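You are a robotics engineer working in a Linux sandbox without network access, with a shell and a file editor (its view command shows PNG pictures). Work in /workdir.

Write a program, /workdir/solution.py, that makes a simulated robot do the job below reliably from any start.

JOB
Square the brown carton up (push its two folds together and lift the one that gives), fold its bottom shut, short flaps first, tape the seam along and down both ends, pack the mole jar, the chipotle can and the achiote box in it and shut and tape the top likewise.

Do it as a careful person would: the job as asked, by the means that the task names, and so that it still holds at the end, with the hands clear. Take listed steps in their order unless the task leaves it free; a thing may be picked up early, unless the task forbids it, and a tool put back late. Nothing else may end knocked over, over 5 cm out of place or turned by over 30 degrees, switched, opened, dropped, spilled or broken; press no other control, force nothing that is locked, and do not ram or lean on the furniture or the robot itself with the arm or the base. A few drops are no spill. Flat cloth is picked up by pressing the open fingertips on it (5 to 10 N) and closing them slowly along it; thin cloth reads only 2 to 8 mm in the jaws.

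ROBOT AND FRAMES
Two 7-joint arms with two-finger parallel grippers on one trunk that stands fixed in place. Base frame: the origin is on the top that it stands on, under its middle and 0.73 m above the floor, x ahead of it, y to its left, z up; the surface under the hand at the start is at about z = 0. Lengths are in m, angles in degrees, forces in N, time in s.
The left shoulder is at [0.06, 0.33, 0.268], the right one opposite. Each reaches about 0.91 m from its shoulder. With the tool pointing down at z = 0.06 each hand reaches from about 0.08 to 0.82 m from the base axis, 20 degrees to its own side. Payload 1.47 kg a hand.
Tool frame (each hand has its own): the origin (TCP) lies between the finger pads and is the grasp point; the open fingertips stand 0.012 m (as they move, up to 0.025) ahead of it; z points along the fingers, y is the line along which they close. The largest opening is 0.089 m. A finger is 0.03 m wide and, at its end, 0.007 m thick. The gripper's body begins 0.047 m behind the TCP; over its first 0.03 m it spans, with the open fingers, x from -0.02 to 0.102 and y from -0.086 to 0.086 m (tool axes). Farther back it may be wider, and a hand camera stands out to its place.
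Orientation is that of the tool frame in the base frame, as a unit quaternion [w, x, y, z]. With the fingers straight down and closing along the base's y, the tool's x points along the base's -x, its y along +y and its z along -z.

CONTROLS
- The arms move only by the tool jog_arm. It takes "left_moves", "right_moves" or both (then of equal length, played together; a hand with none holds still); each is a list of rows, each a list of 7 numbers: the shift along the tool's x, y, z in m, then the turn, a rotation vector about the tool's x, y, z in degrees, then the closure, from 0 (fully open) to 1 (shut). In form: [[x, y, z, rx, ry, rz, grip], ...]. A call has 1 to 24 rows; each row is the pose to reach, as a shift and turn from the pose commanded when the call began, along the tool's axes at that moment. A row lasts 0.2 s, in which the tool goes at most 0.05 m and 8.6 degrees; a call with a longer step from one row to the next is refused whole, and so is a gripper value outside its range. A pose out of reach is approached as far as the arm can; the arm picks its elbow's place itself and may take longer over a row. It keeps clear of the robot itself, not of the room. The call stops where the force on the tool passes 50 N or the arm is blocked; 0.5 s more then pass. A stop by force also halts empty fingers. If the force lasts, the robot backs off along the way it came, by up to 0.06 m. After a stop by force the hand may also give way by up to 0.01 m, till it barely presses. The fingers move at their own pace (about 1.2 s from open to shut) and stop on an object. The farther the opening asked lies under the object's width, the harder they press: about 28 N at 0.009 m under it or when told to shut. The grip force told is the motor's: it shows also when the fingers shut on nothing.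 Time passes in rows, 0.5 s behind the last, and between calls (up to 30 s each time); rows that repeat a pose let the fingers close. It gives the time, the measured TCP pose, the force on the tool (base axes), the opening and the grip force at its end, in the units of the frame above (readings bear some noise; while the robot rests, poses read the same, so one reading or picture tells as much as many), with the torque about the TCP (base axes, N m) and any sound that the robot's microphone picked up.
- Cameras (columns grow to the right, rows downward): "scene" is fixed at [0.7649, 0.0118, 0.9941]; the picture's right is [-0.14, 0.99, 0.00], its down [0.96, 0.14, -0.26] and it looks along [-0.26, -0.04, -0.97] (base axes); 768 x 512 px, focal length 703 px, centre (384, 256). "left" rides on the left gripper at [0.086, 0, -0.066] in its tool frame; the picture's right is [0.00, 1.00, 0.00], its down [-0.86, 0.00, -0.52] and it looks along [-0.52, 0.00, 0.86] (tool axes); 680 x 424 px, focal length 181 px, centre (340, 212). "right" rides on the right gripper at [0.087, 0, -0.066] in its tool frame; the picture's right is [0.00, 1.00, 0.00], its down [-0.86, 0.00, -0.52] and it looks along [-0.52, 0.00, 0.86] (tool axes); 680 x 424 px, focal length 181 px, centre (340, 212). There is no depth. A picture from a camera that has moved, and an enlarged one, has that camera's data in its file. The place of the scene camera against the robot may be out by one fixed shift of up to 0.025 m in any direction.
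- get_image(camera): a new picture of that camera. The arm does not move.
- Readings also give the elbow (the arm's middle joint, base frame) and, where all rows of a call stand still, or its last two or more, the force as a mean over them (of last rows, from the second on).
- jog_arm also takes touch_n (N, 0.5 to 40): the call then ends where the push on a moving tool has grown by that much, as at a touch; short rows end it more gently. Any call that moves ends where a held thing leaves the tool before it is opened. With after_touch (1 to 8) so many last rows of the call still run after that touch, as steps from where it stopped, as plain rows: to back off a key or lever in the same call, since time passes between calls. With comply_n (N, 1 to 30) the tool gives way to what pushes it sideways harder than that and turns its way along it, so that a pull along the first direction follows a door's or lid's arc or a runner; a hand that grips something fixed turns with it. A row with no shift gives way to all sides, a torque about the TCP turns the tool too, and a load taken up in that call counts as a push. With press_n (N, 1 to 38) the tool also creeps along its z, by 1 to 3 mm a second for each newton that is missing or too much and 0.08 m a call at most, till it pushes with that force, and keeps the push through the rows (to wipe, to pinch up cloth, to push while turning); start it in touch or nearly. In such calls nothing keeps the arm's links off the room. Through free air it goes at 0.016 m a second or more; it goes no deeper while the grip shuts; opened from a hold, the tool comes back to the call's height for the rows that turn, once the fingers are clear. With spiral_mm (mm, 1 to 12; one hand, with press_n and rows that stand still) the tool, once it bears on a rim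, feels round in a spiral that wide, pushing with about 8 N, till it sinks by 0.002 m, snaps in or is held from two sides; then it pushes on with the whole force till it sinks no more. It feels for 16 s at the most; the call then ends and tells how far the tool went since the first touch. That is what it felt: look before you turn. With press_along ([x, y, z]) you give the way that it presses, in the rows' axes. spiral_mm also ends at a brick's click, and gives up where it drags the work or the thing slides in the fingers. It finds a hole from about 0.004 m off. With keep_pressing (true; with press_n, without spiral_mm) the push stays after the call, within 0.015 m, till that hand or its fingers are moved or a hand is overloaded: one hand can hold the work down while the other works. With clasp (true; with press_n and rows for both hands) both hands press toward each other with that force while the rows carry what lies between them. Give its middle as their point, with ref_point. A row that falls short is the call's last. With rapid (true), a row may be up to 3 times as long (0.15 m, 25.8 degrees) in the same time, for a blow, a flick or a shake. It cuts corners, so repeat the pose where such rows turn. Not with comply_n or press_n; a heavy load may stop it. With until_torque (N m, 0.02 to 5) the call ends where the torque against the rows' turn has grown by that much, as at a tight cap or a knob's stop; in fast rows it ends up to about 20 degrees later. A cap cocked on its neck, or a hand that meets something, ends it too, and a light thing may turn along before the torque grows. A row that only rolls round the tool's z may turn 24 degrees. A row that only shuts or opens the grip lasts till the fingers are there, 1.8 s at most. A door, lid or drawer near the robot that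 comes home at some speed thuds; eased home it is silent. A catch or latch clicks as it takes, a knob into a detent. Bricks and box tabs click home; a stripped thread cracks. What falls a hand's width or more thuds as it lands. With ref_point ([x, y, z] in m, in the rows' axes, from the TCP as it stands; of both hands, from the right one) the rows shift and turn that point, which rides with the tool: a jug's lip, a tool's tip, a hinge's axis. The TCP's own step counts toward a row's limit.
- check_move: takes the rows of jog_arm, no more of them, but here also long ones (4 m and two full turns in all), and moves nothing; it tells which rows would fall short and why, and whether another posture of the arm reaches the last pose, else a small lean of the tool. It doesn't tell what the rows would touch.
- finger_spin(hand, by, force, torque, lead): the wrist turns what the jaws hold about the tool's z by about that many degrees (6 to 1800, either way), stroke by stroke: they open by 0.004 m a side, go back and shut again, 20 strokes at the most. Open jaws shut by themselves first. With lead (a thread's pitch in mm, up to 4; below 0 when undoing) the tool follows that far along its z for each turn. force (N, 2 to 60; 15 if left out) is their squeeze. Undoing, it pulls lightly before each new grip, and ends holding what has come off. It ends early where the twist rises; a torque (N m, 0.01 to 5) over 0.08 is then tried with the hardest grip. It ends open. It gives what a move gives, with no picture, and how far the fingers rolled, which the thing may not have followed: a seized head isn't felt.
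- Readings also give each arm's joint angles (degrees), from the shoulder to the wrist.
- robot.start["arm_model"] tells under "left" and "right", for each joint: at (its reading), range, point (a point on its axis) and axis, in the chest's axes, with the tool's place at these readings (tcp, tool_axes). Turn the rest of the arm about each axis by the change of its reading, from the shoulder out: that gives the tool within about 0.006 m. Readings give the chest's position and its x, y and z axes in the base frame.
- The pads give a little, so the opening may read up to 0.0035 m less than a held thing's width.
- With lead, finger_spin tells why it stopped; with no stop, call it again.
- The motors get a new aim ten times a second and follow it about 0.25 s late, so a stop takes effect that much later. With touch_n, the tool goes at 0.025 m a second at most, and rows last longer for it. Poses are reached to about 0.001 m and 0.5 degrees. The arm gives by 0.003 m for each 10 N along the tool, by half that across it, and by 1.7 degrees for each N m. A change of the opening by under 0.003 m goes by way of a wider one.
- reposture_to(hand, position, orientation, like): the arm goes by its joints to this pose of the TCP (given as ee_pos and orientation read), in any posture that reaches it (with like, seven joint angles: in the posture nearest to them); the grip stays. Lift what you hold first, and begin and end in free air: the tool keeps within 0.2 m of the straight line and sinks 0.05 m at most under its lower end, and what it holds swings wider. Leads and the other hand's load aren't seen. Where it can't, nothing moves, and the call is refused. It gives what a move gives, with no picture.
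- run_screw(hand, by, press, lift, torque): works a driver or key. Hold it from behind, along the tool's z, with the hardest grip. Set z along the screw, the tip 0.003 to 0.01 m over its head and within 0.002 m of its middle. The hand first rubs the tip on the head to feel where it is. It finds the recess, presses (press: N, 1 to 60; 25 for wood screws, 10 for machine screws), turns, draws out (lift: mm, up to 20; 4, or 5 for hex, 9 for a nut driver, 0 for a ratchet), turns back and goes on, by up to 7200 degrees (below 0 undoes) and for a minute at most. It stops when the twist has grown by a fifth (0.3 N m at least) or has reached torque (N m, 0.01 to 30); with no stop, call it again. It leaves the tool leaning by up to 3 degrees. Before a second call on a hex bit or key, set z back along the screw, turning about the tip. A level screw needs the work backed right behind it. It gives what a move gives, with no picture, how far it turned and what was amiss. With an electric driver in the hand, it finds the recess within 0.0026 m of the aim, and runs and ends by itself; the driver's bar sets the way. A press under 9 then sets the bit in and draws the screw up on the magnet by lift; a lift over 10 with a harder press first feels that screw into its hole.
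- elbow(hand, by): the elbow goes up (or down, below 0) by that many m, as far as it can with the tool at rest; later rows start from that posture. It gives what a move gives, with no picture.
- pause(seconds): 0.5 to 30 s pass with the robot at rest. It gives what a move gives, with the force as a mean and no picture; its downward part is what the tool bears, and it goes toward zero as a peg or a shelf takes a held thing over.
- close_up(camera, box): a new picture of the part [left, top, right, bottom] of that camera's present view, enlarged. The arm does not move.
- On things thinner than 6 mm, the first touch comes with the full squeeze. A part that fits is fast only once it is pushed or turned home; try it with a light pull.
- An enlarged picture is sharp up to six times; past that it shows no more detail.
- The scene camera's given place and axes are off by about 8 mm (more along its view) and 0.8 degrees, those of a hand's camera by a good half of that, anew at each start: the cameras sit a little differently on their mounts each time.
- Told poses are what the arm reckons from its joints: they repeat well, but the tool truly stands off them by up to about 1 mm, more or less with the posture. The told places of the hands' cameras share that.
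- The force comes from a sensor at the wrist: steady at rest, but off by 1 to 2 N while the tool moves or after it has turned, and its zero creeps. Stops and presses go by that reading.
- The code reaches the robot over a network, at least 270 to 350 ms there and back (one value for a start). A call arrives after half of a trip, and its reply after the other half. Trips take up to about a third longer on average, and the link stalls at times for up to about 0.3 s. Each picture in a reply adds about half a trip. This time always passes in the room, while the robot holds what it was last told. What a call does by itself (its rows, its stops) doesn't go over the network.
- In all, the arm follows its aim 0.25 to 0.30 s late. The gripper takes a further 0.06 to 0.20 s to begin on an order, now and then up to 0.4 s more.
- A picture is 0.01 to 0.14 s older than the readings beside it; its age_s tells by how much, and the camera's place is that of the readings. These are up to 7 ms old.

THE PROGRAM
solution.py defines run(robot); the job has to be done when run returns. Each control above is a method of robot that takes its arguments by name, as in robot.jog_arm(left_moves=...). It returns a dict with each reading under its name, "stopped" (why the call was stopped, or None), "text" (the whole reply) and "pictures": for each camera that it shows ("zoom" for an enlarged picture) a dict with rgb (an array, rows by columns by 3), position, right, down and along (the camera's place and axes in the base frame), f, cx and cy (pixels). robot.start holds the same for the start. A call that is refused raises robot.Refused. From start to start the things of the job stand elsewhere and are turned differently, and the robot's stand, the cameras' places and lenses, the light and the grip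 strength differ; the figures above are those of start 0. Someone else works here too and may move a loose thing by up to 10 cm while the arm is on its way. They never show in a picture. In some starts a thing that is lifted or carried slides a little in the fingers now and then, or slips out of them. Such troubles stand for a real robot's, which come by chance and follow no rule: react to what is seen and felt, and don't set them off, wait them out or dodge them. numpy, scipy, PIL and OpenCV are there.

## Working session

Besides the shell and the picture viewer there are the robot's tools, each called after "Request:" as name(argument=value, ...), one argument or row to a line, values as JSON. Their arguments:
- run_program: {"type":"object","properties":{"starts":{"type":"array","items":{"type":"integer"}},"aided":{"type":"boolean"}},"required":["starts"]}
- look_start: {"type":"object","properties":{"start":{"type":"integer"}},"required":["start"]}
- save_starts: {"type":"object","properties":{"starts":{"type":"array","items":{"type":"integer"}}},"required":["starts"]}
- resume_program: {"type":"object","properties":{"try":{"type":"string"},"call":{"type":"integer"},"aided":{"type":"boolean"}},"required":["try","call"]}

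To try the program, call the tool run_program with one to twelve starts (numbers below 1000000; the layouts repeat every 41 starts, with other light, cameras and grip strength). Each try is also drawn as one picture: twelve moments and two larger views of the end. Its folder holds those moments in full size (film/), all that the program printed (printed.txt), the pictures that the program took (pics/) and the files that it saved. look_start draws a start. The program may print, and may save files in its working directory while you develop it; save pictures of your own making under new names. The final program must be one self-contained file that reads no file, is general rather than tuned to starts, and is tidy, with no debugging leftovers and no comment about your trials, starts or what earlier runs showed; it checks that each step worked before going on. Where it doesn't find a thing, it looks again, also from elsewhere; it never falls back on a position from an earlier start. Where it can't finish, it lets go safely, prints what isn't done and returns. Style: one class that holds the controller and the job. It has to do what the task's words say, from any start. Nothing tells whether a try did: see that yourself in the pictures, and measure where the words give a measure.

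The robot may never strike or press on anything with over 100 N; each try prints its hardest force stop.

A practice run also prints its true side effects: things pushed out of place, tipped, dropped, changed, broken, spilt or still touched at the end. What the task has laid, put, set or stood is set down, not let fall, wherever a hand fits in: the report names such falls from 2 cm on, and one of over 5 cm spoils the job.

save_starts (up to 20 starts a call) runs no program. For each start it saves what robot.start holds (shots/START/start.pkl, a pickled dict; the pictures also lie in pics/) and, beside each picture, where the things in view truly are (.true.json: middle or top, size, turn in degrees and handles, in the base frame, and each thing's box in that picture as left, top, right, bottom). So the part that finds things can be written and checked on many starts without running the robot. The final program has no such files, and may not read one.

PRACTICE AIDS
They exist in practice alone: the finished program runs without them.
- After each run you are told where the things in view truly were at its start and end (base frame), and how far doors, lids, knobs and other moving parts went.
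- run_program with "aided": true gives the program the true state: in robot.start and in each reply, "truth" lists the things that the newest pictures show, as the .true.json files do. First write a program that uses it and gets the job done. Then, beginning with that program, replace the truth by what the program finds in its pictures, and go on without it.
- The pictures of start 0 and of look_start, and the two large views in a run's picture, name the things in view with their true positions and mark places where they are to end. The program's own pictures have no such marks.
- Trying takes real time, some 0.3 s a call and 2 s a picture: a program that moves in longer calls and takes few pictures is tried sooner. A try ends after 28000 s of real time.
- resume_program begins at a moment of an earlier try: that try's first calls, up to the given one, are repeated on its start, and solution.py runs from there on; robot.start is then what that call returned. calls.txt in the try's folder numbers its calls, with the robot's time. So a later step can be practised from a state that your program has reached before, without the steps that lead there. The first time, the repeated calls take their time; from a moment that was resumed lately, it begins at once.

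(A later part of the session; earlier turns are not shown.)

```bash
cd /workdir && cat src/a_geom.py src/c_motion.py
```

```text
import cv2
import numpy as np
from scipy import ndimage, optimize
from scipy.spatial.transform import Rotation

HANDS = ("left", "right")
OTHER = {"left": "right", "right": "left"}
X, Y, UP = np.eye(3)


class Trouble(Exception):
    """A step did not work and cannot be mended."""


# ---------------------------------------------------------------- geometry

def vec(*values):
    return np.array(values, float)


def norm(v):
    return np.linalg.norm(v, axis=-1)


def unit(v):
    v = np.asarray(v, float)
    return v / norm(v)[..., None]


def sin(degrees):
    return np.sin(np.radians(degrees))


def cos(degrees):
    return np.cos(np.radians(degrees))


def wrap(degrees, period=360):
    return (degrees + period / 2) % period - period / 2


def heading(v):
    return np.degrees(np.arctan2(v[1], v[0]))


def rot(axis, degrees):
    return Rotation.from_rotvec(unit(axis) * degrees, degrees=True).as_matrix()


def rotvec(R):
    return Rotation.from_matrix(R).as_rotvec(degrees=True)


def frame(z, x):
    """Axes with this z and with x as near to the given one as can be."""
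    z, x = unit(z), np.asarray(x, float)
    x = unit(x - z * (x @ z))
    return np.column_stack([x, np.cross(z, x), z])


def steps_between(a, b, step, turn):
    return max(1, int(np.ceil(max(norm(b[0] - a[0]) / step, norm(rotvec(a[1].T @ b[1])) / turn) - 1e-6)))


def between(a, b, n):
    """n poses (place, axes, grip) that lead evenly from a to b."""
    turn = rotvec(a[1].T @ b[1])
    return [(a[0] + (b[0] - a[0]) * i / n,
             a[1] @ Rotation.from_rotvec(turn * i / n, degrees=True).as_matrix(), b[2]) for i in range(1, n + 1)]


def densify(path, step=0.04, turn=12):
    return [path[0]] + [w for a, b in zip(path, path[1:]) for w in between(a, b, steps_between(a, b, step, turn))]


def block(centre, R, size):
    """An obstacle: a box with these axes."""
    return np.asarray(centre, float), R, np.asarray(size, float) / 2


def gap_to_blocks(centres, radii, blocks):
    """Least distance between balls (..., n, 3) and boxes."""
    gap = np.full(centres.shape[:-2], 1.0)
    for middle, R, half in blocks:
        d = np.abs((centres - middle) @ R) - half
        gap = np.minimum(gap, (norm(np.maximum(d, 0)) + np.minimum(d.max(-1), 0) - radii).min(-1))
    return gap


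def gap_to_balls(centres, radii, others, other_radii):
    square = ((centres ** 2).sum(-1)[..., :, None] + (others ** 2).sum(-1)[..., None, :]
              - 2 * centres @ np.swapaxes(others, -1, -2))
    return (np.sqrt(np.maximum(square, 0)) - radii[:, None] - other_radii).min((-1, -2))


# -------------------------------------------------------------- kinematics

OPENING = 0.0888
TIP = 0.025  # the shut fingertips stand this far ahead of the TCP

# Balls that cover an arm: link, place from the shoulder with all joints at zero, radius.
ARM_BALLS = np.array([
    (0, 0, 0, 0, .055), (1, 0, -.09, 0, .052), (1, 0, -.09, .07, .048), (1, 0, -.06, .13, .05),
    (1, 0, 0, .17, .05), (2, .02, 0, .24, .05), (2, .0525, 0, .293, .048), (3, .0525, .09, .293, .045),
    (3, 0, .09, .33, .042), (3, -.025, .06, .39, .042), (3, -.025, 0, .44, .045), (4, -.025, 0, .5, .043),
    (4, -.025, -.055, .56, .038), (4, -.025, -.06, .635, .042), (5, -.025, 0, .635, .045),
    (5, -.065, 0, .635, .045), (5, -.101, 0, .635, .05), (5, -.101, 0, .69, .044)])


def hand_balls(grip):
    """Balls (x, y, z, radius in the tool frame) that cover a gripper and its camera."""
    half, tip = OPENING / 2 * (1 - grip), TIP - 0.013 * (1 - grip) ** 2
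    balls = [(0, 0, -.155, .044), (-.044, 0, -.088, .019), (-.044, 0, -.11, .019),
             (.087, 0, -.077, .021), (.06, 0, -.105, .012)]
    for s in (-1, 1):
        balls += [(0, s * .028, -.068, .026), (0, s * .024, -.095, .03), (0, s * .014, -.125, .037),
                  (0, s * (half + .004), tip - .032, .015), (0, s * (half + .008), tip - .052, .015),
                  (0, s * (.036 + .77 * half), -.052 - .3 * half, .017)]
        balls += [(x, s * (half + .003), tip - .007, .007) for x in (-.008, .008)]
    return np.array(balls)


class Arm:
    """Kinematics of one arm, for many postures (n, 7) at once."""

    def __init__(self, model, chest):
        self.at, self.range = np.array(model["at"]), np.array(model["range"]).T
        self.points, self.axes = np.array(model["point"]) + chest, unit(model["axis"])
        self.tcp = np.array(model["tcp"]) + chest
        self.tool = Rotation.from_matrix(np.array(model["tool_axes"]).T).as_matrix()
        self.skew = np.cross(np.eye(3)[None], self.axes[:, None])
        self.link, self.radii = ARM_BALLS[:, 0].astype(int), ARM_BALLS[:, 4]
        R, t = self.links(np.zeros((1, 7)))
        self.local = np.einsum("sji,sj->si", R[0, self.link], self.points[0] + ARM_BALLS[:, 1:4] - t[0, self.link])

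    def links(self, q):
        angle = (q - self.at)[..., None, None]
        R = np.eye(3) + sin(angle) * self.skew + (1 - cos(angle)) * (self.skew @ self.skew)
        t = self.points - np.einsum("nkij,kj->nki", R, self.points)
        for k in range(1, 7):
            t[:, k] = t[:, k - 1] + np.einsum("nij,nj->ni", R[:, k - 1], t[:, k])
            R[:, k] = R[:, k - 1] @ R[:, k]
        return R, t

    def pose(self, q):
        R, t = self.links(q)
        return R[:, 6] @ self.tcp + t[:, 6], R[:, 6] @ self.tool

    def balls(self, q):
        R, t = self.links(q)
        return np.einsum("nsij,sj->nsi", R[:, self.link], self.local) + t[:, self.link]

    def solve(self, q, place, axes, rounds):
        """Moves the postures to a tool pose by the least joint motion; also gives what is left of the error."""
        for k in range(rounds + 1):
            R, t = self.links(q)
            tcp = R[:, 6] @ self.tcp + t[:, 6]
            twist = Rotation.from_matrix(axes @ np.swapaxes(R[:, 6] @ self.tool, 1, 2)).as_rotvec()
            error = np.hstack([place - tcp, twist])
            if k == rounds or np.abs(error).max() < 3e-4:
                break
            spin = np.einsum("nkij,kj->nki", R, self.axes)
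            lever = tcp[:, None] - np.einsum("nkij,kj->nki", R, self.points) - t
            Jt = np.concatenate([np.cross(spin, lever), spin], 2)
            dq = np.degrees(Jt @ np.linalg.solve(np.swapaxes(Jt, 1, 2) @ Jt + 2e-5 * np.eye(6), error[..., None]))[..., 0]
            dq *= np.minimum(1, 25 / (np.abs(dq).max(1, keepdims=True) + 1e-9))
            q = np.clip(q + dq, *self.range)
        return q, np.abs(error).max(1)

    def postures(self, place, axes, near, rng, tries=120):
        """Distinct postures that reach a tool pose."""
        seeds = rng.uniform([-100, -60, -110, 40, -170, -70, -170], [100, 70, 110, 150, 170, 130, 170], (tries, 7))
        q, error = self.solve(np.vstack([near, near + rng.normal(0, 20, (15, 7)), seeds]), place, axes, 22)
        q = q[error < 1e-3]
        return q[np.sort(np.unique(np.round(q / 14), axis=0, return_index=True)[1])]

    def slack(self, q):
        """Degrees left to the nearest joint limit, or to a stretched elbow."""
        return np.minimum(np.minimum(q - self.range[0], self.range[1] - q).min(-1), q[..., 3] - 30)


class Packer:
    """Drives both arms and does the job."""

    def __init__(self, robot):
        self.robot, self.reply = robot, robot.start
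        self.rng = np.random.default_rng(0)
        self.arm = {h: Arm(robot.start["arm_model"][h], np.array(robot.start["chest position"])) for h in HANDS}
        self.aim = {h: (*self.measured(h), 0.0) for h in HANDS}  # commanded place, axes and grip
        self.load = {h: np.zeros((0, 4)) for h in HANDS}  # balls round what a hand holds, in its tool frame
        self.things = {}  # name: obstacle blocks

    # ------------------------------------------------------------ readings

    def measured(self, hand):
        w, x, y, z = self.reply[hand + "_orientation"]
        return np.array(self.reply[hand + "_ee_pos"]), Rotation.from_quat([x, y, z, w]).as_matrix()

    def joints(self, hand):
        return np.array(self.reply[hand + "_joint angles"])

    def force(self, hand):
        return np.array(self.reply.get(hand + "_mean force", self.reply[hand + "_wrist_force"]))

    def width(self, hand):
        return self.reply[hand + "_gripper_width"]

    # -------------------------------------------------------------- moving

    def move(self, paths, step=0.04, turn=7.5, **options):
        """Plays paths {hand: [(place, axes, grip), ...]} together. Tells whether they ran to their end."""
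        rows, last = {h: [] for h in paths}, dict(self.aim)
        for goals in zip(*paths.values()):
            n = max(steps_between(last[h], goal, step, turn) for h, goal in zip(paths, goals))
            for h, goal in zip(paths, goals):
                rows[h] += between(last[h], goal, n)
                last[h] = goal
        total = len(next(iter(rows.values())))
        size = int(np.ceil(total / np.ceil(total / 22)))
        for first in range(0, total, size):
            moves = {}
            for h in rows:
                p0, R0, _ = self.aim[h]
                moves[h + "_moves"] = [np.r_[R0.T @ (p - p0), rotvec(R0.T @ R), g].tolist()
                                       for p, R, g in rows[h][first:first + size]]
            self.reply = self.robot.jog_arm(**moves, **options)
            astray = False
            for h in rows:
                goal, (p, R) = rows[h][first:first + size][-1], self.measured(h)
                give = norm(self.force(h))
                off = norm(goal[0] - p) > 0.006 + 0.0012 * give or norm(rotvec(goal[1].T @ R)) > 3 + 0.4 * give
                self.aim[h] = (p, R, goal[2]) if off or self.reply["stopped"] or "press_n" in options else goal
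                astray |= off and "press_n" not in options
            if astray or self.reply["stopped"]:
                print("halt", list(paths), astray, (self.reply["stopped"] or "")[8:100])  # DEV
                return False
        return True

    def go(self, hand, place=None, axes=None, grip=None, **options):
        goal = tuple(old if new is None else new for old, new in zip(self.aim[hand], (place, axes, grip)))
        return self.move({hand: [goal]}, **options)

    def shift(self, hand, by, **options):
        return self.go(hand, self.aim[hand][0] + by, **options)

    # ------------------------------------------------------------ planning

    def blocks(self, but=()):
        return [b for name, blocks in self.things.items() if name not in but for b in blocks]

    def body(self, hand, q, grip):
        """Centres and radii of the balls round an arm, its hand and its load."""
        arm, tool = self.arm[hand], np.vstack([hand_balls(grip), self.load[hand]])
        p, R = arm.pose(q)
        return (np.concatenate([arm.balls(q), p[:, None] + tool[:, :3] @ np.swapaxes(R, 1, 2)], 1),
                np.r_[arm.radii, tool[:, 3]])

    def standing(self, hand):
        centres, radii = self.body(hand, self.joints(hand)[None], self.aim[hand][2])
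        return centres[0], radii

    def hand_gap(self, hand, path, but=()):
        """How near a hand and its load come to the things along a path."""
        path = densify(path)
        tools = [np.vstack([hand_balls(g), self.load[hand]]) for _, _, g in path]
        centres = np.array([p + tool[:, :3] @ R.T for (p, R, _), tool in zip(path, tools)])
        return gap_to_blocks(centres, tools[0][:, 3], self.blocks(but)).min()

    def follow(self, hand, q, path, avoid=None):
        """Tracks a path from each posture. Gives their marks (above 0: it can be done) and their tracks."""
        arm, tracks, worst = self.arm[hand], [], np.zeros(len(q))
        for p, R, _ in densify(path):
            new, error = arm.solve(q, p, R, 3)
            worst = np.maximum(worst, np.maximum(error / 0.004, np.abs(new - q).max(1) / 45))
            tracks.append(new)
            q = new
        tracks = np.stack(tracks, 1)
        balls = arm.balls(tracks.reshape(-1, 7))
        gap = gap_to_blocks(balls, arm.radii, self.blocks())
        if avoid is not None:
            gap = np.minimum(gap, gap_to_balls(balls, arm.radii, *avoid) - 0.01)
        gap, slack = gap.reshape(len(q), -1).min(1), arm.slack(tracks).min(1)
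        mark = np.minimum(np.minimum((gap - 0.005) / 0.05, (slack - 3) / 25), 1)
        return np.where(worst > 1, np.minimum(mark, 0) - np.log(np.maximum(worst, 1)), mark), tracks

    def plan(self, hand, path, avoid=None, tries=120):
        """The best posture to begin a path in: its mark and its track."""
        now = self.joints(hand)
        q = self.arm[hand].postures(path[0][0], path[0][1], now, self.rng, tries)
        if not len(q):
            return -9.0, None
        marks, tracks = self.follow(hand, q, path, avoid)
        elbow = self.arm[hand].balls(q)[:, 6, 2]
        best = np.argmax(marks - 0.0006 * norm(q - now) + 0.6 * elbow - 0.0008 * np.abs(q[:, 2]))
        return marks[best], tracks[best]

    def route(self, hand, goal):
        """Postures by which an arm gets to a goal through free air."""
        arm, grip, start = self.arm[hand], self.aim[hand][2], self.joints(hand)
        blocks, other, own = self.blocks(), self.standing(OTHER[hand]), len(ARM_BALLS)

        def gaps(q):
            centres, radii = self.body(hand, q, grip)
            foot = [block(arm.points[0] - 0.15 * UP, np.eye(3), (0.11, 0.11, 0.3))]
            return np.minimum.reduce([gap_to_blocks(centres, radii, blocks), gap_to_balls(centres, radii, *other) - 0.01,
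                                      gap_to_blocks(centres[:, own - 4:], radii[own - 4:], foot),
                                      gap_to_balls(centres[:, own - 3:], radii[own - 3:], centres[:, :7], radii[:7]),
                                      gap_to_balls(centres[:, own + 1:], radii[own + 1:], centres[:, 7:12], radii[7:12]) + 0.01])

        ends = gaps(np.array([start, goal])) - 0.003

        def free(a, b):
            q = np.linspace(a, b, int(np.abs(b - a).max() / 3) + 2)
            need = np.minimum(0.03, np.minimum(ends[0] + 0.0005 * norm(q - start), ends[1] + 0.0005 * norm(q - goal)))
            return (gaps(q) >= need).all()

        def chain(tree, k):
            return [] if k < 0 else chain(tree, tree[k][1]) + [tree[k][0]]

        if free(start, goal):
            return [goal]
        trees = [(start, -1)], [(goal, -1)]
        for tree in trees:  # straight up is the likeliest way out
            p, R = arm.pose(tree[0][0][None])
            for rise in (0.06, 0.13, 0.22):
                q = arm.solve(tree[-1][0][None], p[0] + rise * UP, R[0], 8)[0][0]
                if free(tree[-1][0], q):
                    tree.append((q, len(tree) - 1))
        pairs = [(i, j) for i in range(len(trees[0])) for j in range(len(trees[1]))]
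        for attempt in range(1500):
            for i, j in pairs:
                if free(trees[0][i][0], trees[1][j][0]):
                    way, short = chain(trees[0], i) + chain(trees[1], j)[::-1], []
                    while len(way) > 1:
                        way = way[next(k for k in range(len(way) - 1, 0, -1) if k == 1 or free(way[0], way[k])):]
                        short.append(way[0])
                    return short
            side, pairs = attempt % 2, []
            target = start + (goal - start) * self.rng.random() + self.rng.normal(0, 20 + attempt / 25, 7)
            target = np.clip(target, arm.range[0] + 8, arm.range[1] - 8)
            k = int(np.argmin([norm(q - target) for q, _ in trees[side]]))
            origin = trees[side][k][0]
            q = origin + (target - origin) * min(1, self.rng.uniform(20, 90) / norm(target - origin))
            if q[3] > 35 and free(origin, q):
                trees[side].append((q, k))
                mate = int(np.argmin([norm(w - q) for w, _ in trees[1 - side]]))
                pairs = [(mate, len(trees[1]) - 1) if side else (len(trees[0]) - 1, mate)]
        raise Trouble(f"there is no free way for the {hand} arm")

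    def swing(self, hand, q, depth=0):
        """Goes to a posture along the straight line between the joint angles."""
        way = np.linspace(self.joints(hand), q, 15)
        p, R = self.arm[hand].pose(way)
        bulge = norm(p - np.linspace(p[0], p[-1], 15)).max()
        if depth >= 3 or (bulge < 0.12 and p[:, 2].min() > min(p[0, 2], p[-1, 2]) - 0.03):
            try:
                self.reply = self.robot.reposture_to(
                    hand=hand, position=p[-1].tolist(), like=q.tolist(),
                    orientation=np.roll(Rotation.from_matrix(R[-1]).as_quat(), 1).tolist())
                self.aim[hand] = (*self.measured(hand), self.aim[hand][2])
                if np.abs(q - self.joints(hand)).max() > 8 or self.reply["stopped"]: print("swing", hand, q.round(), self.joints(hand), self.reply["stopped"])  # DEV
                return
            except self.robot.Refused as refusal:
                print("refused", hand, depth, q.round(), refusal)  # DEV
                if depth >= 3:
                    if not self.move({hand: [(a, b, self.aim[hand][2]) for a, b in zip(p[2::3], R[2::3])]}):
                        raise Trouble(f"the {hand} arm cannot get on: {refusal}")
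                    return
        self.swing(hand, way[7], depth + 1)
        self.swing(hand, q, depth + 1)

    def reach(self, hand, path, avoid=None):
        """Brings a hand to the first pose of a path, in a posture that suits all of it."""
        mark, track = self.plan(hand, path, avoid or self.standing(OTHER[hand]))
        print("reach", hand, round(mark, 2), None if track is None else track[0].round())  # DEV
        if mark < -0.2:
            raise Trouble(f"the {hand} arm has no room to work")
        if abs(path[0][2] - self.aim[hand][2]) > 0.02:
            self.go(hand, grip=path[0][2])
        for q in self.route(hand, track[0]):
            self.swing(hand, q)
        self.move({hand: path[:1]})
```

```bash
cd /workdir && cat dev/harness.py dev/mock.py build.py last.sh; cat dev/lib.py | head -120
```

```text
import sys, pickle
sys.path.insert(0, '/workdir/dev'); sys.path.insert(0, '/workdir')
from lib import Log, proj, V, lookat, readlog
import tab
np.set_printoptions(precision=3, suppress=True, linewidth=160)
class Dev(Packer):
    """Packer with logging, state snapshots (for resume) and truth helpers."""
    def __init__(s, robot, start=None, state=None):
        r = Log(robot); r.start = dict(robot.start)
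        if 'left_ee_pos' not in r.start: r.start = dict(r.pause(seconds=0.5))
        r.start.setdefault('arm_model', pickle.load(open('/workdir/shots/0/start.pkl', 'rb'))['arm_model'])
        Packer.__init__(s, r)
        if state:
            d = pickle.load(open('/workdir/runs/%s/state_%s.pkl' % state, 'rb')); r.n += d.pop('n'); s.__dict__.update(d)
        elif start is not None: s.true_world(tab.truth(start))
    def mark(s, name):
        d = {k: v for k, v in s.__dict__.items() if k not in ('robot', 'reply', 'arm')}; d['n'] = s.robot.n; d['_reply'] = {k: v for k, v in s.reply.items() if k != 'pictures'}
        pickle.dump(d, open('state_%s.pkl' % name, 'wb')); print('MARK', name, s.robot.n, 't=%.0f' % s.reply['time'])
    def true_world(s, T):
        I = np.eye(3)
        s.things['table'] = [block([.4, 0, -.05], I, [2, 2, .1])]
        s.things['room'] = [block([.3, -.75, .5], I, [2, .2, 2]), block([.3, .96, .1], I, [1.2, 1, .26]), block([0, 0, .5], I, [.08, .08, 1]), block([-.3, 0, .5], I, [.2, 3, 2])]
        t = T['carton leaflet']; R = rot(UP, t['yaw'] - 90); c = V(*t['centre'][:2], 0)
        s.things['leaflet'] = [block(c + R @ V(.03, 0, .13), R @ rot(Y, -26), [.01, .42, .3])]
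        for n, k in (('red tape gun', 'gun'), ('aluminum tray', 'tray'), ('mole jar', 'jar'), ('chipotle can', 'can'), ('achiote box', 'box')):
            if n in T: s.things[k] = [block(T[n]['centre'], rot(UP, T[n]['yaw']), T[n]['size'])]
    def truth(s, cams=('scene',)):
        T = {}
        for c in cams:
            for t in s.robot.get_image(camera=c).get('truth', []): T[t['name'].replace('brown carton ', '')] = t
        return T
    def show(s, tag='', cams=('scene',)):
        T = s.truth(cams); w = [t['now'] if 'back' not in n else round(180 - t['now'], 1) for n, t in T.items() if 'wall' in n]
        print(tag, 'wall', w[:1], ' '.join('%s%s=%.0f' % (n[0].upper(), n.split()[1][0], t['now']) for n, t in sorted(T.items()) if 'flap' in n and abs(t['now']) > 1), T.get('inside', {}).get('top'), T.get('inside', {}).get('yaw'), 'F', s.force('left').round(1), s.force('right').round(1))
        return T
    def ft(s, tag='', h='right'):
        x = [l for l in s.reply['text'].split('\n') if not l.startswith(('left', 'right', 'chest', 'time', 'stopped', 'hardest', 'stops so'))]
        print(tag, s.measured(h)[0], s.force(h).round(1), s.reply[h + '_torque'], s.force(OTHER[h]).round(1), *x)
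    def peek(s, cam, P, half):
        if cam == 'scene': c = s.__dict__.get('_sc') or s.robot.get_image(camera=cam)['pictures'][cam]; s._sc = c
        else:
            p, R = s.measured(cam); c = dict(position=p + R @ V(.086, 0, -.066), right=R[:, 1], down=R @ V(-.856, 0, -.517), along=R @ V(-.517, 0, .856), f=181, cx=340, cy=212)
        u = proj(c, P); r = half * c['f'] / ((np.array(P) - c['position']) @ c['along'])
        box = [max(0, int(u[0] - 1.6 * r)), max(0, int(u[1] - r)), min(int(2 * c['cx']), int(u[0] + 1.6 * r)), min(int(2 * c['cy']), int(u[1] + r))]
        try: return s.robot.close_up(camera=cam, box=box)
        except s.robot.Refused as e: print('peek', box, e)
"""Kinematic stand-in for the robot (no contacts). python3 dev/mock.py START [run call]"""
import sys,pickle,runpy,os,numpy as np
sys.path.insert(0,'/workdir/dev'); sys.path.insert(0,'/workdir')
from scipy.spatial.transform import Rotation as Rot
import lib
class Mock:
    class Refused(Exception): pass
    def __init__(s,ns,start,reply=None):
        s.start=pickle.load(open(f'/workdir/shots/{start}/start.pkl','rb')); s.ns=ns
        if reply: s.start.update({k:v for k,v in reply.items() if k!='truth'})
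        H=('left','right'); s.arm={h:ns['Arm'](s.start['arm_model'][h],np.array([0,0,.268])) for h in H}
        s.q={h:np.array([s.start[h+'_joint angles']]) for h in H}; s.g={h:0 for h in H}; s.t=0
        s.cmd={h:[x[0] for x in s.arm[h].pose(s.q[h])] for h in H}; s.start.update(s.rep())
    def rep(s,stopped=None):
        o=dict(stopped=stopped,text='',time=s.t,pictures=s.start['pictures'])
        for h in s.q:
            p,R=s.arm[h].pose(s.q[h]); o[h+'_ee_pos']=p[0].tolist(); o[h+'_orientation']=np.roll(Rot.from_matrix(R[0]).as_quat(),1).tolist()
            o[h+'_joint angles']=s.q[h][0].tolist(); o[h+'_wrist_force']=[0,0,0.]; o[h+'_torque']=[0,0,0.]; o[h+'_gripper_width']=.0888*(1-s.g[h]); o[h+'_gripper_force']=0
        return o
    def jog_arm(s,**k):
        for h in s.q:
            p0,R0=s.cmd[h]
            for r in k.get(h+'_moves',[]):
                p=p0+R0@r[:3]; R=R0@Rot.from_rotvec(r[3:6],degrees=True).as_matrix()
                s.q[h]=s.arm[h].solve(s.q[h],p,R,6)[0]; s.cmd[h]=p,R; s.g[h]=r[6]
        s.t+=1; return s.rep()
    def reposture_to(s,hand,position,orientation,like):
        s.q[hand]=np.array([like]); s.cmd[hand]=[x[0] for x in s.arm[hand].pose(s.q[hand])]; return s.rep()
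    def pause(s,**k): return s.rep()
    get_image=close_up=pause
if __name__=='__main__':
    os.makedirs('/tmp/mock',exist_ok=True); os.chdir('/tmp/mock')
    ns=runpy.run_path('/workdir/solution.py'); rep=None
    if len(sys.argv)>2: rep=pickle.load(open('/workdir/runs/%s/state_%s.pkl'%tuple(sys.argv[2:4]),'rb'))['_reply']
    ns['run'](Mock(ns,int(sys.argv[1]),rep))
"""build.py [exp.py]: dev solution = src/*.py + dev harness + experiment; 'final' strips DEV lines."""
import glob,sys,re
src=''.join(open(f).read() for f in sorted(glob.glob('/workdir/src/*.py')))
if sys.argv[1]=='final':
    src=''.join(l for l in src.splitlines(True) if '# DEV' not in l)
else:
    src+=open('/workdir/dev/harness.py').read()+open(sys.argv[1]).read()
open('/workdir/solution.py','w').write(src)
compile(src,'solution.py','exec')
#!/bin/bash
# usage: last.sh cols width pattern [n]
cd /workdir; R=$(ls -d runs/* | sort -V | tail -1); python3 mont.py $1 $2 $(ls $R/pics/*$3.png | sort -V | tail -${4:-99}); tail -1 $R/calls.txt; date
import numpy as np, pickle
from scipy.spatial.transform import Rotation as Rot
HANDS=('left','right')
np.set_printoptions(precision=4,suppress=True,linewidth=160)
def q2R(q): return Rot.from_quat([q[1],q[2],q[3],q[0]]).as_matrix()
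def unit(v): v=np.asarray(v,float); return v/np.linalg.norm(v)
def V(*a): return np.array(a,float)
def rot(axis,deg): return Rot.from_rotvec(unit(axis)*np.radians(deg)).as_matrix()
def rotvec(R): return np.degrees(Rot.from_matrix(R).as_rotvec())
def frame(z,x):
    z=unit(z); x=np.asarray(x,float); x=unit(x-z*(x@z)); return np.column_stack([x,np.cross(z,x),z])
def proj(c,P):
    d=np.asarray(P,float)-c['position']; z=d@c['along']
    return np.stack([c['cx']+c['f']*(d@c['right'])/z,c['cy']+c['f']*(d@c['down'])/z],-1)
UP=V(0,0,1)
class B:
    def __init__(s,robot):
        s.r=robot; s.o=robot.start; s.p={}; s.R={}; s.T={}
        if 'left_ee_pos' not in s.o: s.o=robot.pause(seconds=0.5)
        for h in HANDS: s.sync(h)
        s.g={h:(1. if s.o[h+'_gripper_force']>5 else float(np.clip(1-s.o[h+'_gripper_width']/0.0888,0,1))) for h in HANDS}
    def sync(s,h):
        s.p[h]=np.array(s.o[h+'_ee_pos']); s.R[h]=q2R(s.o[h+'_orientation'])
    def F(s,h): return np.array(s.o[h+'_wrist_force'])
    def move(s,step=.04,turn=7.5,**kw):
        """paths: left=/right= lists of (p,R,g)"""
        paths={h:kw.pop(h) for h in HANDS if h in kw}
        paths={h:([w] if isinstance(w,tuple) else w) for h,w in paths.items()}
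        cur={h:(s.p[h],s.R[h],s.g[h]) for h in paths}; rows={h:[] for h in paths}
        for k in range(len(next(iter(paths.values())))):
            nxt={}; n=1
            for h in paths:
                w=tuple(paths[h][k])+(None,)*3
                nxt[h]=tuple(cur[h][i] if w[i] is None else (np.array(w[i],float) if i<2 else w[i]) for i in range(3))
                n=max(n,int(np.ceil(np.linalg.norm(nxt[h][0]-cur[h][0])/step-1e-6)),int(np.ceil(np.linalg.norm(rotvec(cur[h][1].T@nxt[h][1]))/turn-1e-6)))
            for h in paths:
                w=np.radians(rotvec(cur[h][1].T@nxt[h][1]))
                rows[h]+=[(cur[h][0]+(nxt[h][0]-cur[h][0])*i/n,cur[h][1]@Rot.from_rotvec(w*i/n).as_matrix(),nxt[h][2]) for i in range(1,n+1)]
            cur=nxt
        N=len(next(iter(rows.values())))
        for a in range(0,N,22):
            args={h+'_moves':[[*map(float,s.R[h].T@(p-s.p[h])),*map(float,rotvec(s.R[h].T@R)),float(g)] for p,R,g in rows[h][a:a+22]] for h in rows}
            s.o=s.r.jog_arm(**args,**kw)
            for h in rows:
                s.p[h],s.R[h],s.g[h]=rows[h][a:a+22][-1]
                e=np.linalg.norm(s.p[h]-s.o[h+'_ee_pos']); ea=np.linalg.norm(rotvec(s.R[h].T@q2R(s.o[h+'_orientation'])))
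                if s.o['stopped'] or 'press_n' in kw or e>0.008 or ea>4:
                    if not s.o['stopped'] and 'press_n' not in kw: print('short',h,e,ea,s.o['text'].split('time:')[0])
                    s.sync(h)
            if s.o['stopped']:
                print('stopped:',s.o['stopped'][8:95]); return False
        return True
    def go(s,h,p=None,R=None,g=None,**kw): return s.move(**{h:(p,R,g)},**kw)
    def truth(s,cams=('scene',)):
        s.T={}
        for c in cams:
            o=s.r.get_image(camera=c)
            for t in o.get('truth',[]): s.T[t['name'].replace('brown carton ','')]=t
        return s.T
    def show(s,tag='',cams=('scene',)):
        T=s.truth(cams)
        print(tag,'t=%.0f'%s.o['time'],{''.join(w[:2] for w in n.split()[:2]):t['now'] for n,t in T.items() if 'now' in t and ('flap' in n or 'wall' in n)},T.get('inside',{}).get('top'),T.get('inside',{}).get('yaw'),'FL',s.F('left'),'FR',s.F('right'))
    def zoom(s,cam,P,half):
        c=s.r.get_image(camera=cam)['pictures'][cam]
        u=proj(c,P); d=(np.array(P)-c['position'])@c['along']; r=half*c['f']/d
        H,W=c['rgb'].shape[:2]
        box=[max(0,int(u[0]-1.6*r)),max(0,int(u[1]-r)),min(W,int(u[0]+1.6*r)),min(H,int(u[1]+r))]
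        return s.r.close_up(camera=cam,box=box)

def skew(v): return np.array([[0,-v[2],v[1]],[v[2],0,-v[0]],[-v[1],v[0],0.]])
class Arm:
    def __init__(s,m,chest=(0,0,.268)):
        s.at=np.array(m['at']); s.lim=np.array(m['range']); s.pt=np.array(m['point'])+chest
        s.ax=np.array([unit(a) for a in m['axis']]); s.tcp=np.array(m['tcp'])+chest
        s.R0=Rot.from_matrix(np.array(m['tool_axes']).T).as_matrix()
        s.K=np.array([skew(a) for a in s.ax]); s.K2=s.K@s.K
    def fk(s,q):
        t=np.radians(q-s.at); Rs=np.eye(3)+np.sin(t)[:,None,None]*s.K+(1-np.cos(t))[:,None,None]*s.K2
        R=np.eye(3); p=np.zeros(3); P=np.empty((7,3)); A=np.empty((7,3))
        for i in range(7):
            P[i]=R@s.pt[i]+p; A[i]=R@s.ax[i]; R=R@Rs[i]; p=P[i]-R@s.pt[i]
        return R@s.tcp+p,R@s.R0,P,A
    def ik(s,q,p,R,n=30,W=None):
        q=np.array(q,float); W=np.ones(7) if W is None else W
        for _ in range(n):
            p0,R0,P,A=s.fk(q); e=np.r_[p-p0,Rot.from_matrix(R@R0.T).as_rotvec()]
            if np.abs(e).max()<1e-4: break
            J=np.vstack([np.cross(A,p0-P).T,A.T])
            dq=np.degrees((W*J).T@np.linalg.solve((J*W)@J.T+1e-5*np.eye(6),e))
            q=np.clip(q+dq*min(1,15/np.abs(dq).max()),*s.lim.T)
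        return q,np.abs(e).max()
class Log:
    def __init__(s,r): s._r=r; s.start=r.start; s.Refused=r.Refused; s.f=open('log.pkl','wb'); s.n=0; s.put('start',{},r.start)
    def put(s,n,k,o): pickle.dump((n,k,{a:b for a,b in o.items() if a!='pictures'}),s.f); s.f.flush()
    def __getattr__(s,n):
        def f(**k):
            o=getattr(s._r,n)(**k); s.n+=1; s.put(n,k,o); return o
        return f
def readlog(d):
    f=open(d+'/log.pkl','rb'); L=[]
    try:
        while 1: L.append(pickle.load(f))
    except EOFError: return L
_d=pickle.load(open('/workdir/shots/0/start.pkl','rb'))
ARM={h:Arm(_d['arm_model'][h]) for h in HANDS}
def nominal(h,p,R,pref=None):
    A=ARM[h]; sg=-1 if h=='left' else 1; p=np.array(p,float)
    w=p-.25*R[:,2]; az=np.degrees(np.arctan2(w[1]-A.pt[0][1],w[0]-.06)); best=None
    for q5 in (0,-90,90):
      for q7 in (-120,0,120):
        q=V(sg*az,10,0,100,q5,70,q7)
        for k in range(6):
            q,e=A.ik(q,p,R,60,V(1,1,.02,1,1,1,1))
            if k<5: q[2]*=.3
        c=e*1e4+abs(q[2])+.3*abs(q[4])+.1*abs(q[6])
        if best is None or c<best[0]: best=(c,q,e)
    return best[1]
def R2q(R):
    q=Rot.from_matrix(R).as_quat(); return [float(q[3]),*map(float,q[:3])]
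def repost(b,h,p,R,q=None):
```

View /workdir/start0/pics/000_scene.png

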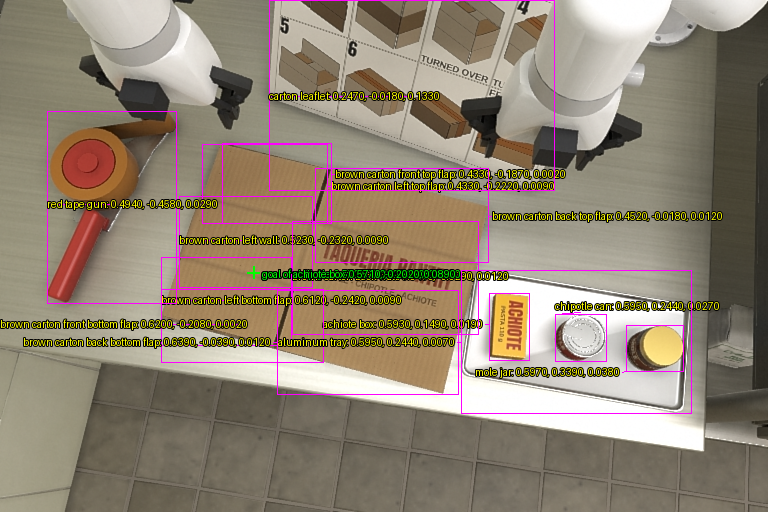

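```bash
cd /workdir && python3 -c "
import tab,json
T=tab.truth(27)
for k,v in T.items(): print(k,{a:b for a,b in v.items() if a not in('name','box')})
"; cat runs/008_start27/printed.txt | tail -30
```

```text
mole jar {'centre': [0.476, 0.28, 0.038], 'size': [0.054, 0.054, 0.068], 'yaw': -104.0, 'tilt': 0, 'foot_top_z': [0.004, 0.072]}
brown carton inside {'top': [0.575, -0.16, 0.089], 'size': [0.228, 0.158], 'yaw': 90.0}
chipotle can {'centre': [0.389, 0.319, 0.027], 'size': [0.056, 0.056, 0.046], 'yaw': -122.0, 'tilt': 0, 'foot_top_z': [0.004, 0.05]}
achiote box {'centre': [0.302, 0.358, 0.019], 'size': [0.085, 0.045, 0.03], 'yaw': -110.0, 'tilt': 0, 'foot_top_z': [0.004, 0.034]}
carton leaflet {'centre': [0.22, -0.075, 0.133], 'size': [0.42, 0.193, 0.265], 'yaw': 90.0, 'tilt': 0, 'foot_top_z': [0.0, 0.265]}
brown carton left top flap {'centre': [0.44, -0.195, 0.009], 'handles': [[0.405, -0.195, 0.009]], 'moves': 'turns', 'axis': [0.0, -1.0, -0.03], 'pivot': [0.483, -0.195, 0.009], 'now': 0.0, 'shut_open': [90.0, 0.0]}
brown carton front top flap {'centre': [0.436, -0.16, 0.002], 'handles': [[0.401, -0.16, 0.002]], 'moves': 'turns', 'axis': [0.0, 1.0, 0.0], 'pivot': [0.479, -0.16, 0.002], 'now': 0.0, 'shut_open': [90.0, 0.0]}
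brown carton back top flap {'centre': [0.436, 0.01, 0.012], 'handles': [[0.401, 0.01, 0.012]], 'moves': 'turns', 'axis': [0.0, -1.0, 0.0], 'pivot': [0.479, 0.01, 0.012], 'now': 0.0, 'shut_open': [90.0, 0.0]}
brown carton left wall {'centre': [0.53, -0.195, 0.009], 'moves': 'turns', 'axis': [1.0, 0.0, 0.0], 'pivot': [0.53, -0.11, 0.01], 'now': 2.0, 'shut_open': [90.0, 0.0]}
aluminum tray {'centre': [0.389, 0.319, 0.007], 'size': [0.15, 0.3, 0.014], 'yaw': -114.0, 'tilt': 0, 'foot_top_z': [0.0, 0.014]}
brown carton back wall {'centre': [0.53, 0.01, 0.012], 'moves': 'turns', 'axis': [1.0, 0.0, 0.0], 'pivot': [0.53, 0.13, 0.01], 'now': 178.0, 'shut_open': [90.0, 0.0]}
brown carton left bottom flap {'centre': [0.62, -0.195, 0.009], 'handles': [[0.655, -0.168, 0.01]], 'moves': 'turns', 'axis': [0.0, 1.0, 0.03], 'pivot': [0.577, -0.195, 0.009], 'now': 0.0, 'shut_open': [90.0, 0.0]}
brown carton front bottom flap {'centre': [0.624, -0.16, 0.002], 'handles': [[0.659, -0.199, 0.002]], 'moves': 'turns', 'axis': [0.0, -1.0, 0.0], 'pivot': [0.581, -0.16, 0.002], 'now': 0.0, 'shut_open': [90.0, 0.0]}
brown carton back bottom flap {'centre': [0.624, 0.01, 0.012], 'handles': [[0.659, 0.049, 0.012]], 'moves': 'turns', 'axis': [0.0, 1.0, 0.0], 'pivot': [0.581, 0.01, 0.012], 'now': 0.0, 'shut_open': [90.0, 0.0]}
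red tape gun {'centre': [0.511, -0.415, 0.029], 'size': [0.307, 0.125, 0.058], 'yaw': -180.0, 'tilt': 0, 'foot_top_z': [0.0, 0.058], 'handles': [[0.604, -0.398, 0.029]]}
6 t=56 {'lewa': 2.0, 'lebo': 0.0, 'leto': 0.0, 'bawa': 178.0, 'babo': 0.0, 'bato': 0.0, 'frbo': 0.0, 'frto': 0.0} [0.575, -0.171, 0.092] 90.0 FL [ 0.3 10.7 -0.6] FR [ -0.3 -10.4   0.5]
short left 0.008249347236457535 1.134532819715869 
12 t=58 {'lewa': 2.0, 'lebo': 0.0, 'leto': 0.0, 'bawa': 178.0, 'frbo': 0.0, 'frto': 0.0, 'babo': 0.0, 'bato': 0.0} [0.575, -0.175, 0.096] 90.0 FL [ 0.  11.1 -0.1] FR [ -0.3 -10.8   0.4]
short right 0.010904127658827149 1.2289960426506301 
20 t=60 {'lewa': 2.0, 'leto': 0.0, 'lebo': 0.0, 'bawa': 178.0, 'frto': 0.0, 'frbo': 0.0, 'babo': 0.0, 'bato': 0.0} [0.575, -0.184, 0.103] 90.0 FL [ 0.1 16.4  1.8] FR [  0.2 -15.7   0.3]
short left 0.010473620125311162 0.9790254963742643 
30 t=63 {'lewa': 2.1, 'lebo': 0.0, 'leto': 0.0, 'bawa': 177.9, 'frbo': 0.0, 'frto': 0.0, 'babo': 0.0, 'bato': 0.0} [0.575, -0.187, 0.11] 90.0 FL [ 0.1 25.   4.2] FR [ -0.2 -25.    1.4]
short left 0.015448673406689187 1.321520799304265 
short right 0.009259840177768429 0.6780381639422738 
45 t=65 {'lewa': 59.4, 'lebo': 0.0, 'leto': 0.0, 'rito': -0.2, 'ribo': -0.2, 'bawa': 120.6, 'bato': 0.1, 'babo': 0.1, 'frbo': 0.5, 'frto': 0.6} [0.573, -0.149, 0.091] 91.0 FL [ 0.8  2.5 -2.4] FR [ 0.4 -1.8 -0.3]
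60 t=67 {'lewa': 57.9, 'riwa': 57.9, 'lebo': 0.0, 'leto': 0.0, 'rito': -0.2, 'ribo': -0.2, 'bawa': 122.1, 'bato': 0.1, 'babo': 0.1, 'frbo': 0.5} [0.574, -0.168, 0.1] 90.0 FL [-0.1  2.   0.2] FR [-0.2 -1.4  0.6]
75 t=70 {'lewa': 72.7, 'riwa': 72.7, 'lebo': 0.0, 'leto': 0.0, 'rito': -0.2, 'ribo': -0.2, 'bawa': 107.3, 'bato': 0.1, 'babo': 0.1, 'frbo': 0.5} [0.575, -0.168, 0.1] 90.0 FL [0.  1.5 0.5] FR [-3.4  1.3 11.2]
short right 0.009169388173294681 2.368455848023583 
90 t=72 {'lewa': 89.4, 'riwa': 89.4, 'lebo': 0.0, 'leto': 0.0, 'rito': -0.2, 'ribo': -0.2, 'bawa': 90.6, 'bato': 0.1, 'babo': 0.1, 'frbo': 0.5, 'frto': 0.6} [0.575, -0.166, 0.099] 91.0 FL [0.2 1.9 0.5] FR [-0.8 -0.1 14.8]
back t=74 {'lewa': 84.2, 'riwa': 84.2, 'lebo': 0.0, 'leto': 0.0, 'rito': -0.2, 'ribo': -0.2, 'bawa': 95.8, 'bato': 0.1, 'babo': 0.1, 'frbo': 0.5, 'frto': 0.6} [0.576, -0.167, 0.099] 90.0 FL [0.1 1.2 0.3] FR [-1.2 -0.2 15.3]
back t=77 {'lewa': 79.5, 'riwa': 79.5, 'lebo': 0.0, 'leto': 0.0, 'rito': -0.2, 'ribo': -0.2, 'bawa': 100.5, 'bato': 0.1, 'babo': 0.1, 'frbo': 0.5, 'frto': 0.6} [0.576, -0.169, 0.099] 90.0 FL [0.  1.4 0.2] FR [-1.   0.3 15.5]
back t=79 {'lewa': 74.5, 'riwa': 74.5, 'lebo': 0.0, 'leto': 0.0, 'rito': -0.2, 'ribo': -0.2, 'bawa': 105.5, 'bato': 0.1, 'babo': 0.1, 'frbo': 0.5} [0.576, -0.171, 0.1] 90.0 FL [ 0.1  0.8 -0.3] FR [-0.9  0.3 15.6]
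back t=81 {'lewa': 69.5, 'riwa': 69.5, 'lebo': 0.0, 'leto': 0.0, 'rito': -0.2, 'ribo': -0.2, 'bawa': 110.5, 'bato': 0.1, 'babo': 0.1, 'frbo': 0.5} [0.576, -0.173, 0.1] 90.0 FL [0.3 0.7 0.1] FR [-0.7  0.5 15.1]
```

```bash
cd /workdir && cat > exp.py <<'EOF'
SIDE={'left':1,'right':-1}
G=1.
def hold(h,P,u,roll,lean=0):
    """side of the fingertips against a fold at P"""
    out=SIDE[h]*u
    R=rot(u,-roll)@frame(-UP*cos(lean)-out*sin(lean),out)
    return (P-R@V(-.015,0,.013),R,G)
def run(robot):
    b=Dev(robot,27)
    M=V(.53,-.075,0); M2=V(.57,-.075,0); u=Y; a=X
    r0=-35
    def pair(L,zl,zr,roll,lean=0,M=M):
        w=np.sqrt(L*L-(zl-zr)**2)/2
        return {'left':hold('left',M+w*u+zl*UP,u,roll,lean),'right':hold('right',M-w*u+zr*UP,u,roll,lean)}
    def both(ps,**k): return b.move({h:[p[h] for p in ps] for h in HANDS},**k)
    def span(): return norm(np.subtract(*[b.measured(h)[0]+b.measured(h)[1]@V(-.015,0,.013) for h in HANDS]))
    pre=[pair(.44,.08,.08,r0),pair(.44,.015,.015,r0),pair(.37,.17,.17,r0),pair(.37,.17,.17,r0+90,5,M2),pair(.37,.137,.137,r0+90,5,M2),pair(.26,.137,.137,r0+90,15,M2)]
    for h in HANDS: b.reach(h,[p[h] for p in pre])
    z=.016
    both([pair(.44,z,z,r0)]); both([pair(.395,z,z,r0)],step=.004); b.show('clamp %.3f'%span())
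    both([pair(.395,.075,z,r0)],step=.01); b.show('lift %.3f'%span())
    for L in np.arange(.385,.35,-.004):
        both([pair(L,.075,z,r0)]); print('%.3f %.3f'%(L,span()),b.force('left'))
        if span()<.400: break
    b.show('pop'); b.mark('pop')
    both([pair(L,.13,z,r0)],step=.01); b.show('lift %.3f'%span())
    L=min(L,.375)
    both([pair(L,.17,.17,r0)],step=.015); b.show('lift %.3f'%span())
    both([pair(L,.17,.17,r0+r,r/18,M+(M2-M)*r/90) for r in range(5,91,5)]); b.show('turn %.3f'%span())
    z=.134
    both([pair(L,z,z,r0+90,5,M2)],step=.005); b.show('down %.3f'%span()); b.mark('down')
    for L in (.33,.295,.26,.23):
        both([pair(L,z,z,r0+90,np.interp(L,[.23,.33],[15,5]),M2)],step=.005); b.show('%.3f'%span())
    b.mark('bent')
    both([pair(.36,z,z,r0+90,10,M2)],step=.004); b.show('free'); b.mark('free')
EOF
python3 build.py exp.py && python3 dev/mock.py 27 | tail -30
```

```text
reach left 0.64 [ 44.  55. -47.  73.  37. 103.  86.]
reach right 0.84 [ 3. 40. -1. 83.  2. 92. 91.]
clamp 0.395 wall []  None None F [0. 0. 0.] [0. 0. 0.]
lift 0.395 wall []  None None F [0. 0. 0.] [0. 0. 0.]
0.385 0.385 [0. 0. 0.]
pop wall []  None None F [0. 0. 0.] [0. 0. 0.]
MARK pop 13 t=8
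lift 0.385 wall []  None None F [0. 0. 0.] [0. 0. 0.]
lift 0.375 wall []  None None F [0. 0. 0.] [0. 0. 0.]
turn 0.375 wall []  None None F [0. 0. 0.] [0. 0. 0.]
down 0.375 wall []  None None F [0. 0. 0.] [0. 0. 0.]
MARK down 21 t=12
0.330 wall []  None None F [0. 0. 0.] [0. 0. 0.]
0.295 wall []  None None F [0. 0. 0.] [0. 0. 0.]
0.260 wall []  None None F [0. 0. 0.] [0. 0. 0.]
0.230 wall []  None None F [0. 0. 0.] [0. 0. 0.]
MARK bent 29 t=16
free wall []  None None F [0. 0. 0.] [0. 0. 0.]
MARK free 31 t=17
```

Request:
run_program(
  starts=[27],
  aided=true,
)

```text
start 27: the program ran to its end; ended at 64 s after 39 calls; force stops 0; side effects: none; picture: runs/014_start27/film.png
truly, at the start (base frame, m): mole jar middle [0.476, 0.28, 0.038], turned -104.0 degrees; brown carton inside top [0.575, -0.16, 0.089], turned 90.0 degrees; chipotle can middle [0.389, 0.319, 0.027], turned -122.0 degrees; achiote box middle [0.302, 0.358, 0.019], turned -110.0 degrees; carton leaflet middle [0.22, -0.075, 0.133], turned 90.0 degrees; brown carton left top flap middle [0.44, -0.195, 0.009], turned to 0.0 degrees (shut 90.0, open 0.0); brown carton front top flap middle [0.436, -0.16, 0.002], turned to 0.0 degrees (shut 90.0, open 0.0); brown carton back top flap middle [0.436, 0.01, 0.012], turned to 0.0 degrees (shut 90.0, open 0.0); brown carton left wall middle [0.53, -0.195, 0.009], turned to 2.0 degrees (shut 90.0, open 0.0); aluminum tray middle [0.389, 0.319, 0.007], turned -114.0 degrees; brown carton back wall middle [0.53, 0.01, 0.012], turned to 178.0 degrees (shut 90.0, open 0.0); brown carton left bottom flap middle [0.62, -0.195, 0.009], turned to 0.0 degrees (shut 90.0, open 0.0); brown carton front bottom flap middle [0.624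, -0.16, 0.002], turned to 0.0 degrees (shut 90.0, open 0.0); brown carton back bottom flap middle [0.624, 0.01, 0.012], turned to 0.0 degrees (shut 90.0, open 0.0); red tape gun middle [0.511, -0.415, 0.029], turned -180.0 degrees
truly, at the end (base frame, m): brown carton middle [0.592, -0.154, 0.002], turned 86.0 degrees; mole jar middle [0.476, 0.28, 0.038], turned -104.0 degrees; brown carton inside top [0.636, -0.157, 0.089], turned 86.0 degrees; chipotle can middle [0.389, 0.319, 0.027], turned -122.0 degrees; achiote box middle [0.302, 0.358, 0.019], turned -110.0 degrees; brown carton left wall middle [0.589, -0.191, 0.025], turned to 13.0 degrees (shut 90.0, open 0.0); brown carton back top flap middle [0.511, 0.019, 0.044], turned to -0.0 degrees (shut 90.0, open 0.0); brown carton back wall middle [0.605, 0.011, 0.044], turned to 167.0 degrees (shut 90.0, open 0.0); brown carton left top flap middle [0.499, -0.184, 0.025], turned to -0.1 degrees (shut 90.0, open 0.0); brown carton left bottom flap middle [0.678, -0.198, 0.025], turned to 0.1 degrees (shut 90.0, open 0.0); brown carton front top flap middle [0.498, -0.146, 0.002], turned to 0.8 degrees (shut 90.0, open 0.0); red tape gun middle [0.511, -0.415, 0.029], turned -180.0 degrees; brown carton back bottom flap middle [0.698, 0.004, 0.044], turned to 0.2 degrees (shut 90.0, open 0.0); brown carton front bottom flap middle [0.685, -0.161, 0.002], turned to 0.7 degrees (shut 90.0, open 0.0); aluminum tray middle [0.389, 0.319, 0.007], turned -114.0 degrees; carton leaflet middle [0.22, -0.075, 0.133], turned 90.0 degrees
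truly, parts that move: brown carton left top flap turns from 90 (shut) to 0 (open) degrees: 0 at the start, -0.1 to 0 on the way, -0.1 at the end; brown carton front top flap turns from 90 (shut) to 0 (open) degrees: 0 at the start, 0 to 0.8 on the way, 0.8 at the end; brown carton back top flap turns from 90 (shut) to 0 (open) degrees: 0 at the start, 0 to 0 on the way, -0 at the end; brown carton left wall turns from 90 (shut) to 0 (open) degrees: 2 at the start, 2 to 62.9 on the way, 13 at the end; brown carton back wall turns from 90 (shut) to 0 (open) degrees: 178 at the start, 117.1 to 178 on the way, 167 at the end; brown carton left bottom flap turns from 90 (shut) to 0 (open) degrees: 0 at the start, 0 to 0.1 on the way, 0.1 at the end; brown carton front bottom flap turns from 90 (shut) to 0 (open) degrees: 0 at the start, 0 to 0.7 on the way, 0.7 at the end; brown carton back bottom flap turns from 90 (shut) to 0 (open) degrees: 0 at the start, 0 to 0.2 on the way, 0.2 at the end
reach left 0.64 [ 44.  55. -47.  73.  37. 103.  86.]
reach right 0.84 [ 3. 40. -1. 83.  2. 92. 91.]
clamp 0.409 wall [2.0]  [0.575, -0.161, 0.089] 90.0 F [-0.7  9.7  1.3] [ 0.3 -8.   1.3]
lift 0.409 wall [2.0]  [0.575, -0.172, 0.105] 90.0 F [0.1 9.1 0.6] [ 0.9 -8.6  0.6]
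0.385 0.408 [ 0.  16.   1.3]
0.381 0.408 [ 0.4 18.5  1.6]
0.377 0.408 [ 0.4 21.3  2.1]
0.373 0.408 [ 0.  23.9  2.6]
0.369 0.408 [ 0.1 26.6  3. ]
0.365 0.408 [ 0.2 29.5  3.7]
0.361 0.408 [ 0.1 32.   3.7]
0.357 0.401 [-0.2 28.2  8.8]
0.353 0.400 [-1.2 30.5  9.6]
pop wall [23.7]  [0.576, -0.157, 0.089] 90.0 F [-1.2 30.5  9.6] [ -0.6 -32.3   2.5]
MARK pop 21 t=35
lift 0.378 wall [47.5]  [0.576, -0.136, 0.089] 90.0 F [ 1.1 13.8 11.1] [  0.2 -17.8   1.2]
lift 0.354 wall [62.9]  [0.575, -0.108, 0.181] 91.0 F [-0.2  2.  -0.7] [ 0.3 -1.6 -0.3]
turn 0.353 wall [13.0]  [0.636, -0.157, 0.089] 86.0 F [-0.2 -0.1  0.4] [ 0.2 -0.1 -0.2]
down 0.354 wall [13.0]  [0.636, -0.157, 0.089] 86.0 F [ 0.1 -0.4  0.4] [0.2 0.1 0. ]
MARK down 29 t=50
0.331 wall [13.0]  [0.636, -0.157, 0.089] 86.0 F [ 0.1 -0.5  0.2] [ 0.   0.  -0.4]
0.295 wall [13.0]  [0.636, -0.157, 0.089] 86.0 F [ 0.3 -0.4  0.3] [ 0.1  0.4 -0.4]
0.261 wall [13.0]  [0.636, -0.157, 0.089] 86.0 F [ 0.3 -0.1  0.5] [ 0.3 -0.1  0.2]
0.231 wall [13.0]  [0.636, -0.157, 0.089] 86.0 F [ 0.2 -0.3  0.3] [0.6 0.3 0. ]
MARK bent 37 t=58
free wall [13.0]  [0.636, -0.157, 0.089] 86.0 F [ 0.  -0.5  0.1] [ 0.3  0.1 -0.3]
MARK free 39 t=63
```

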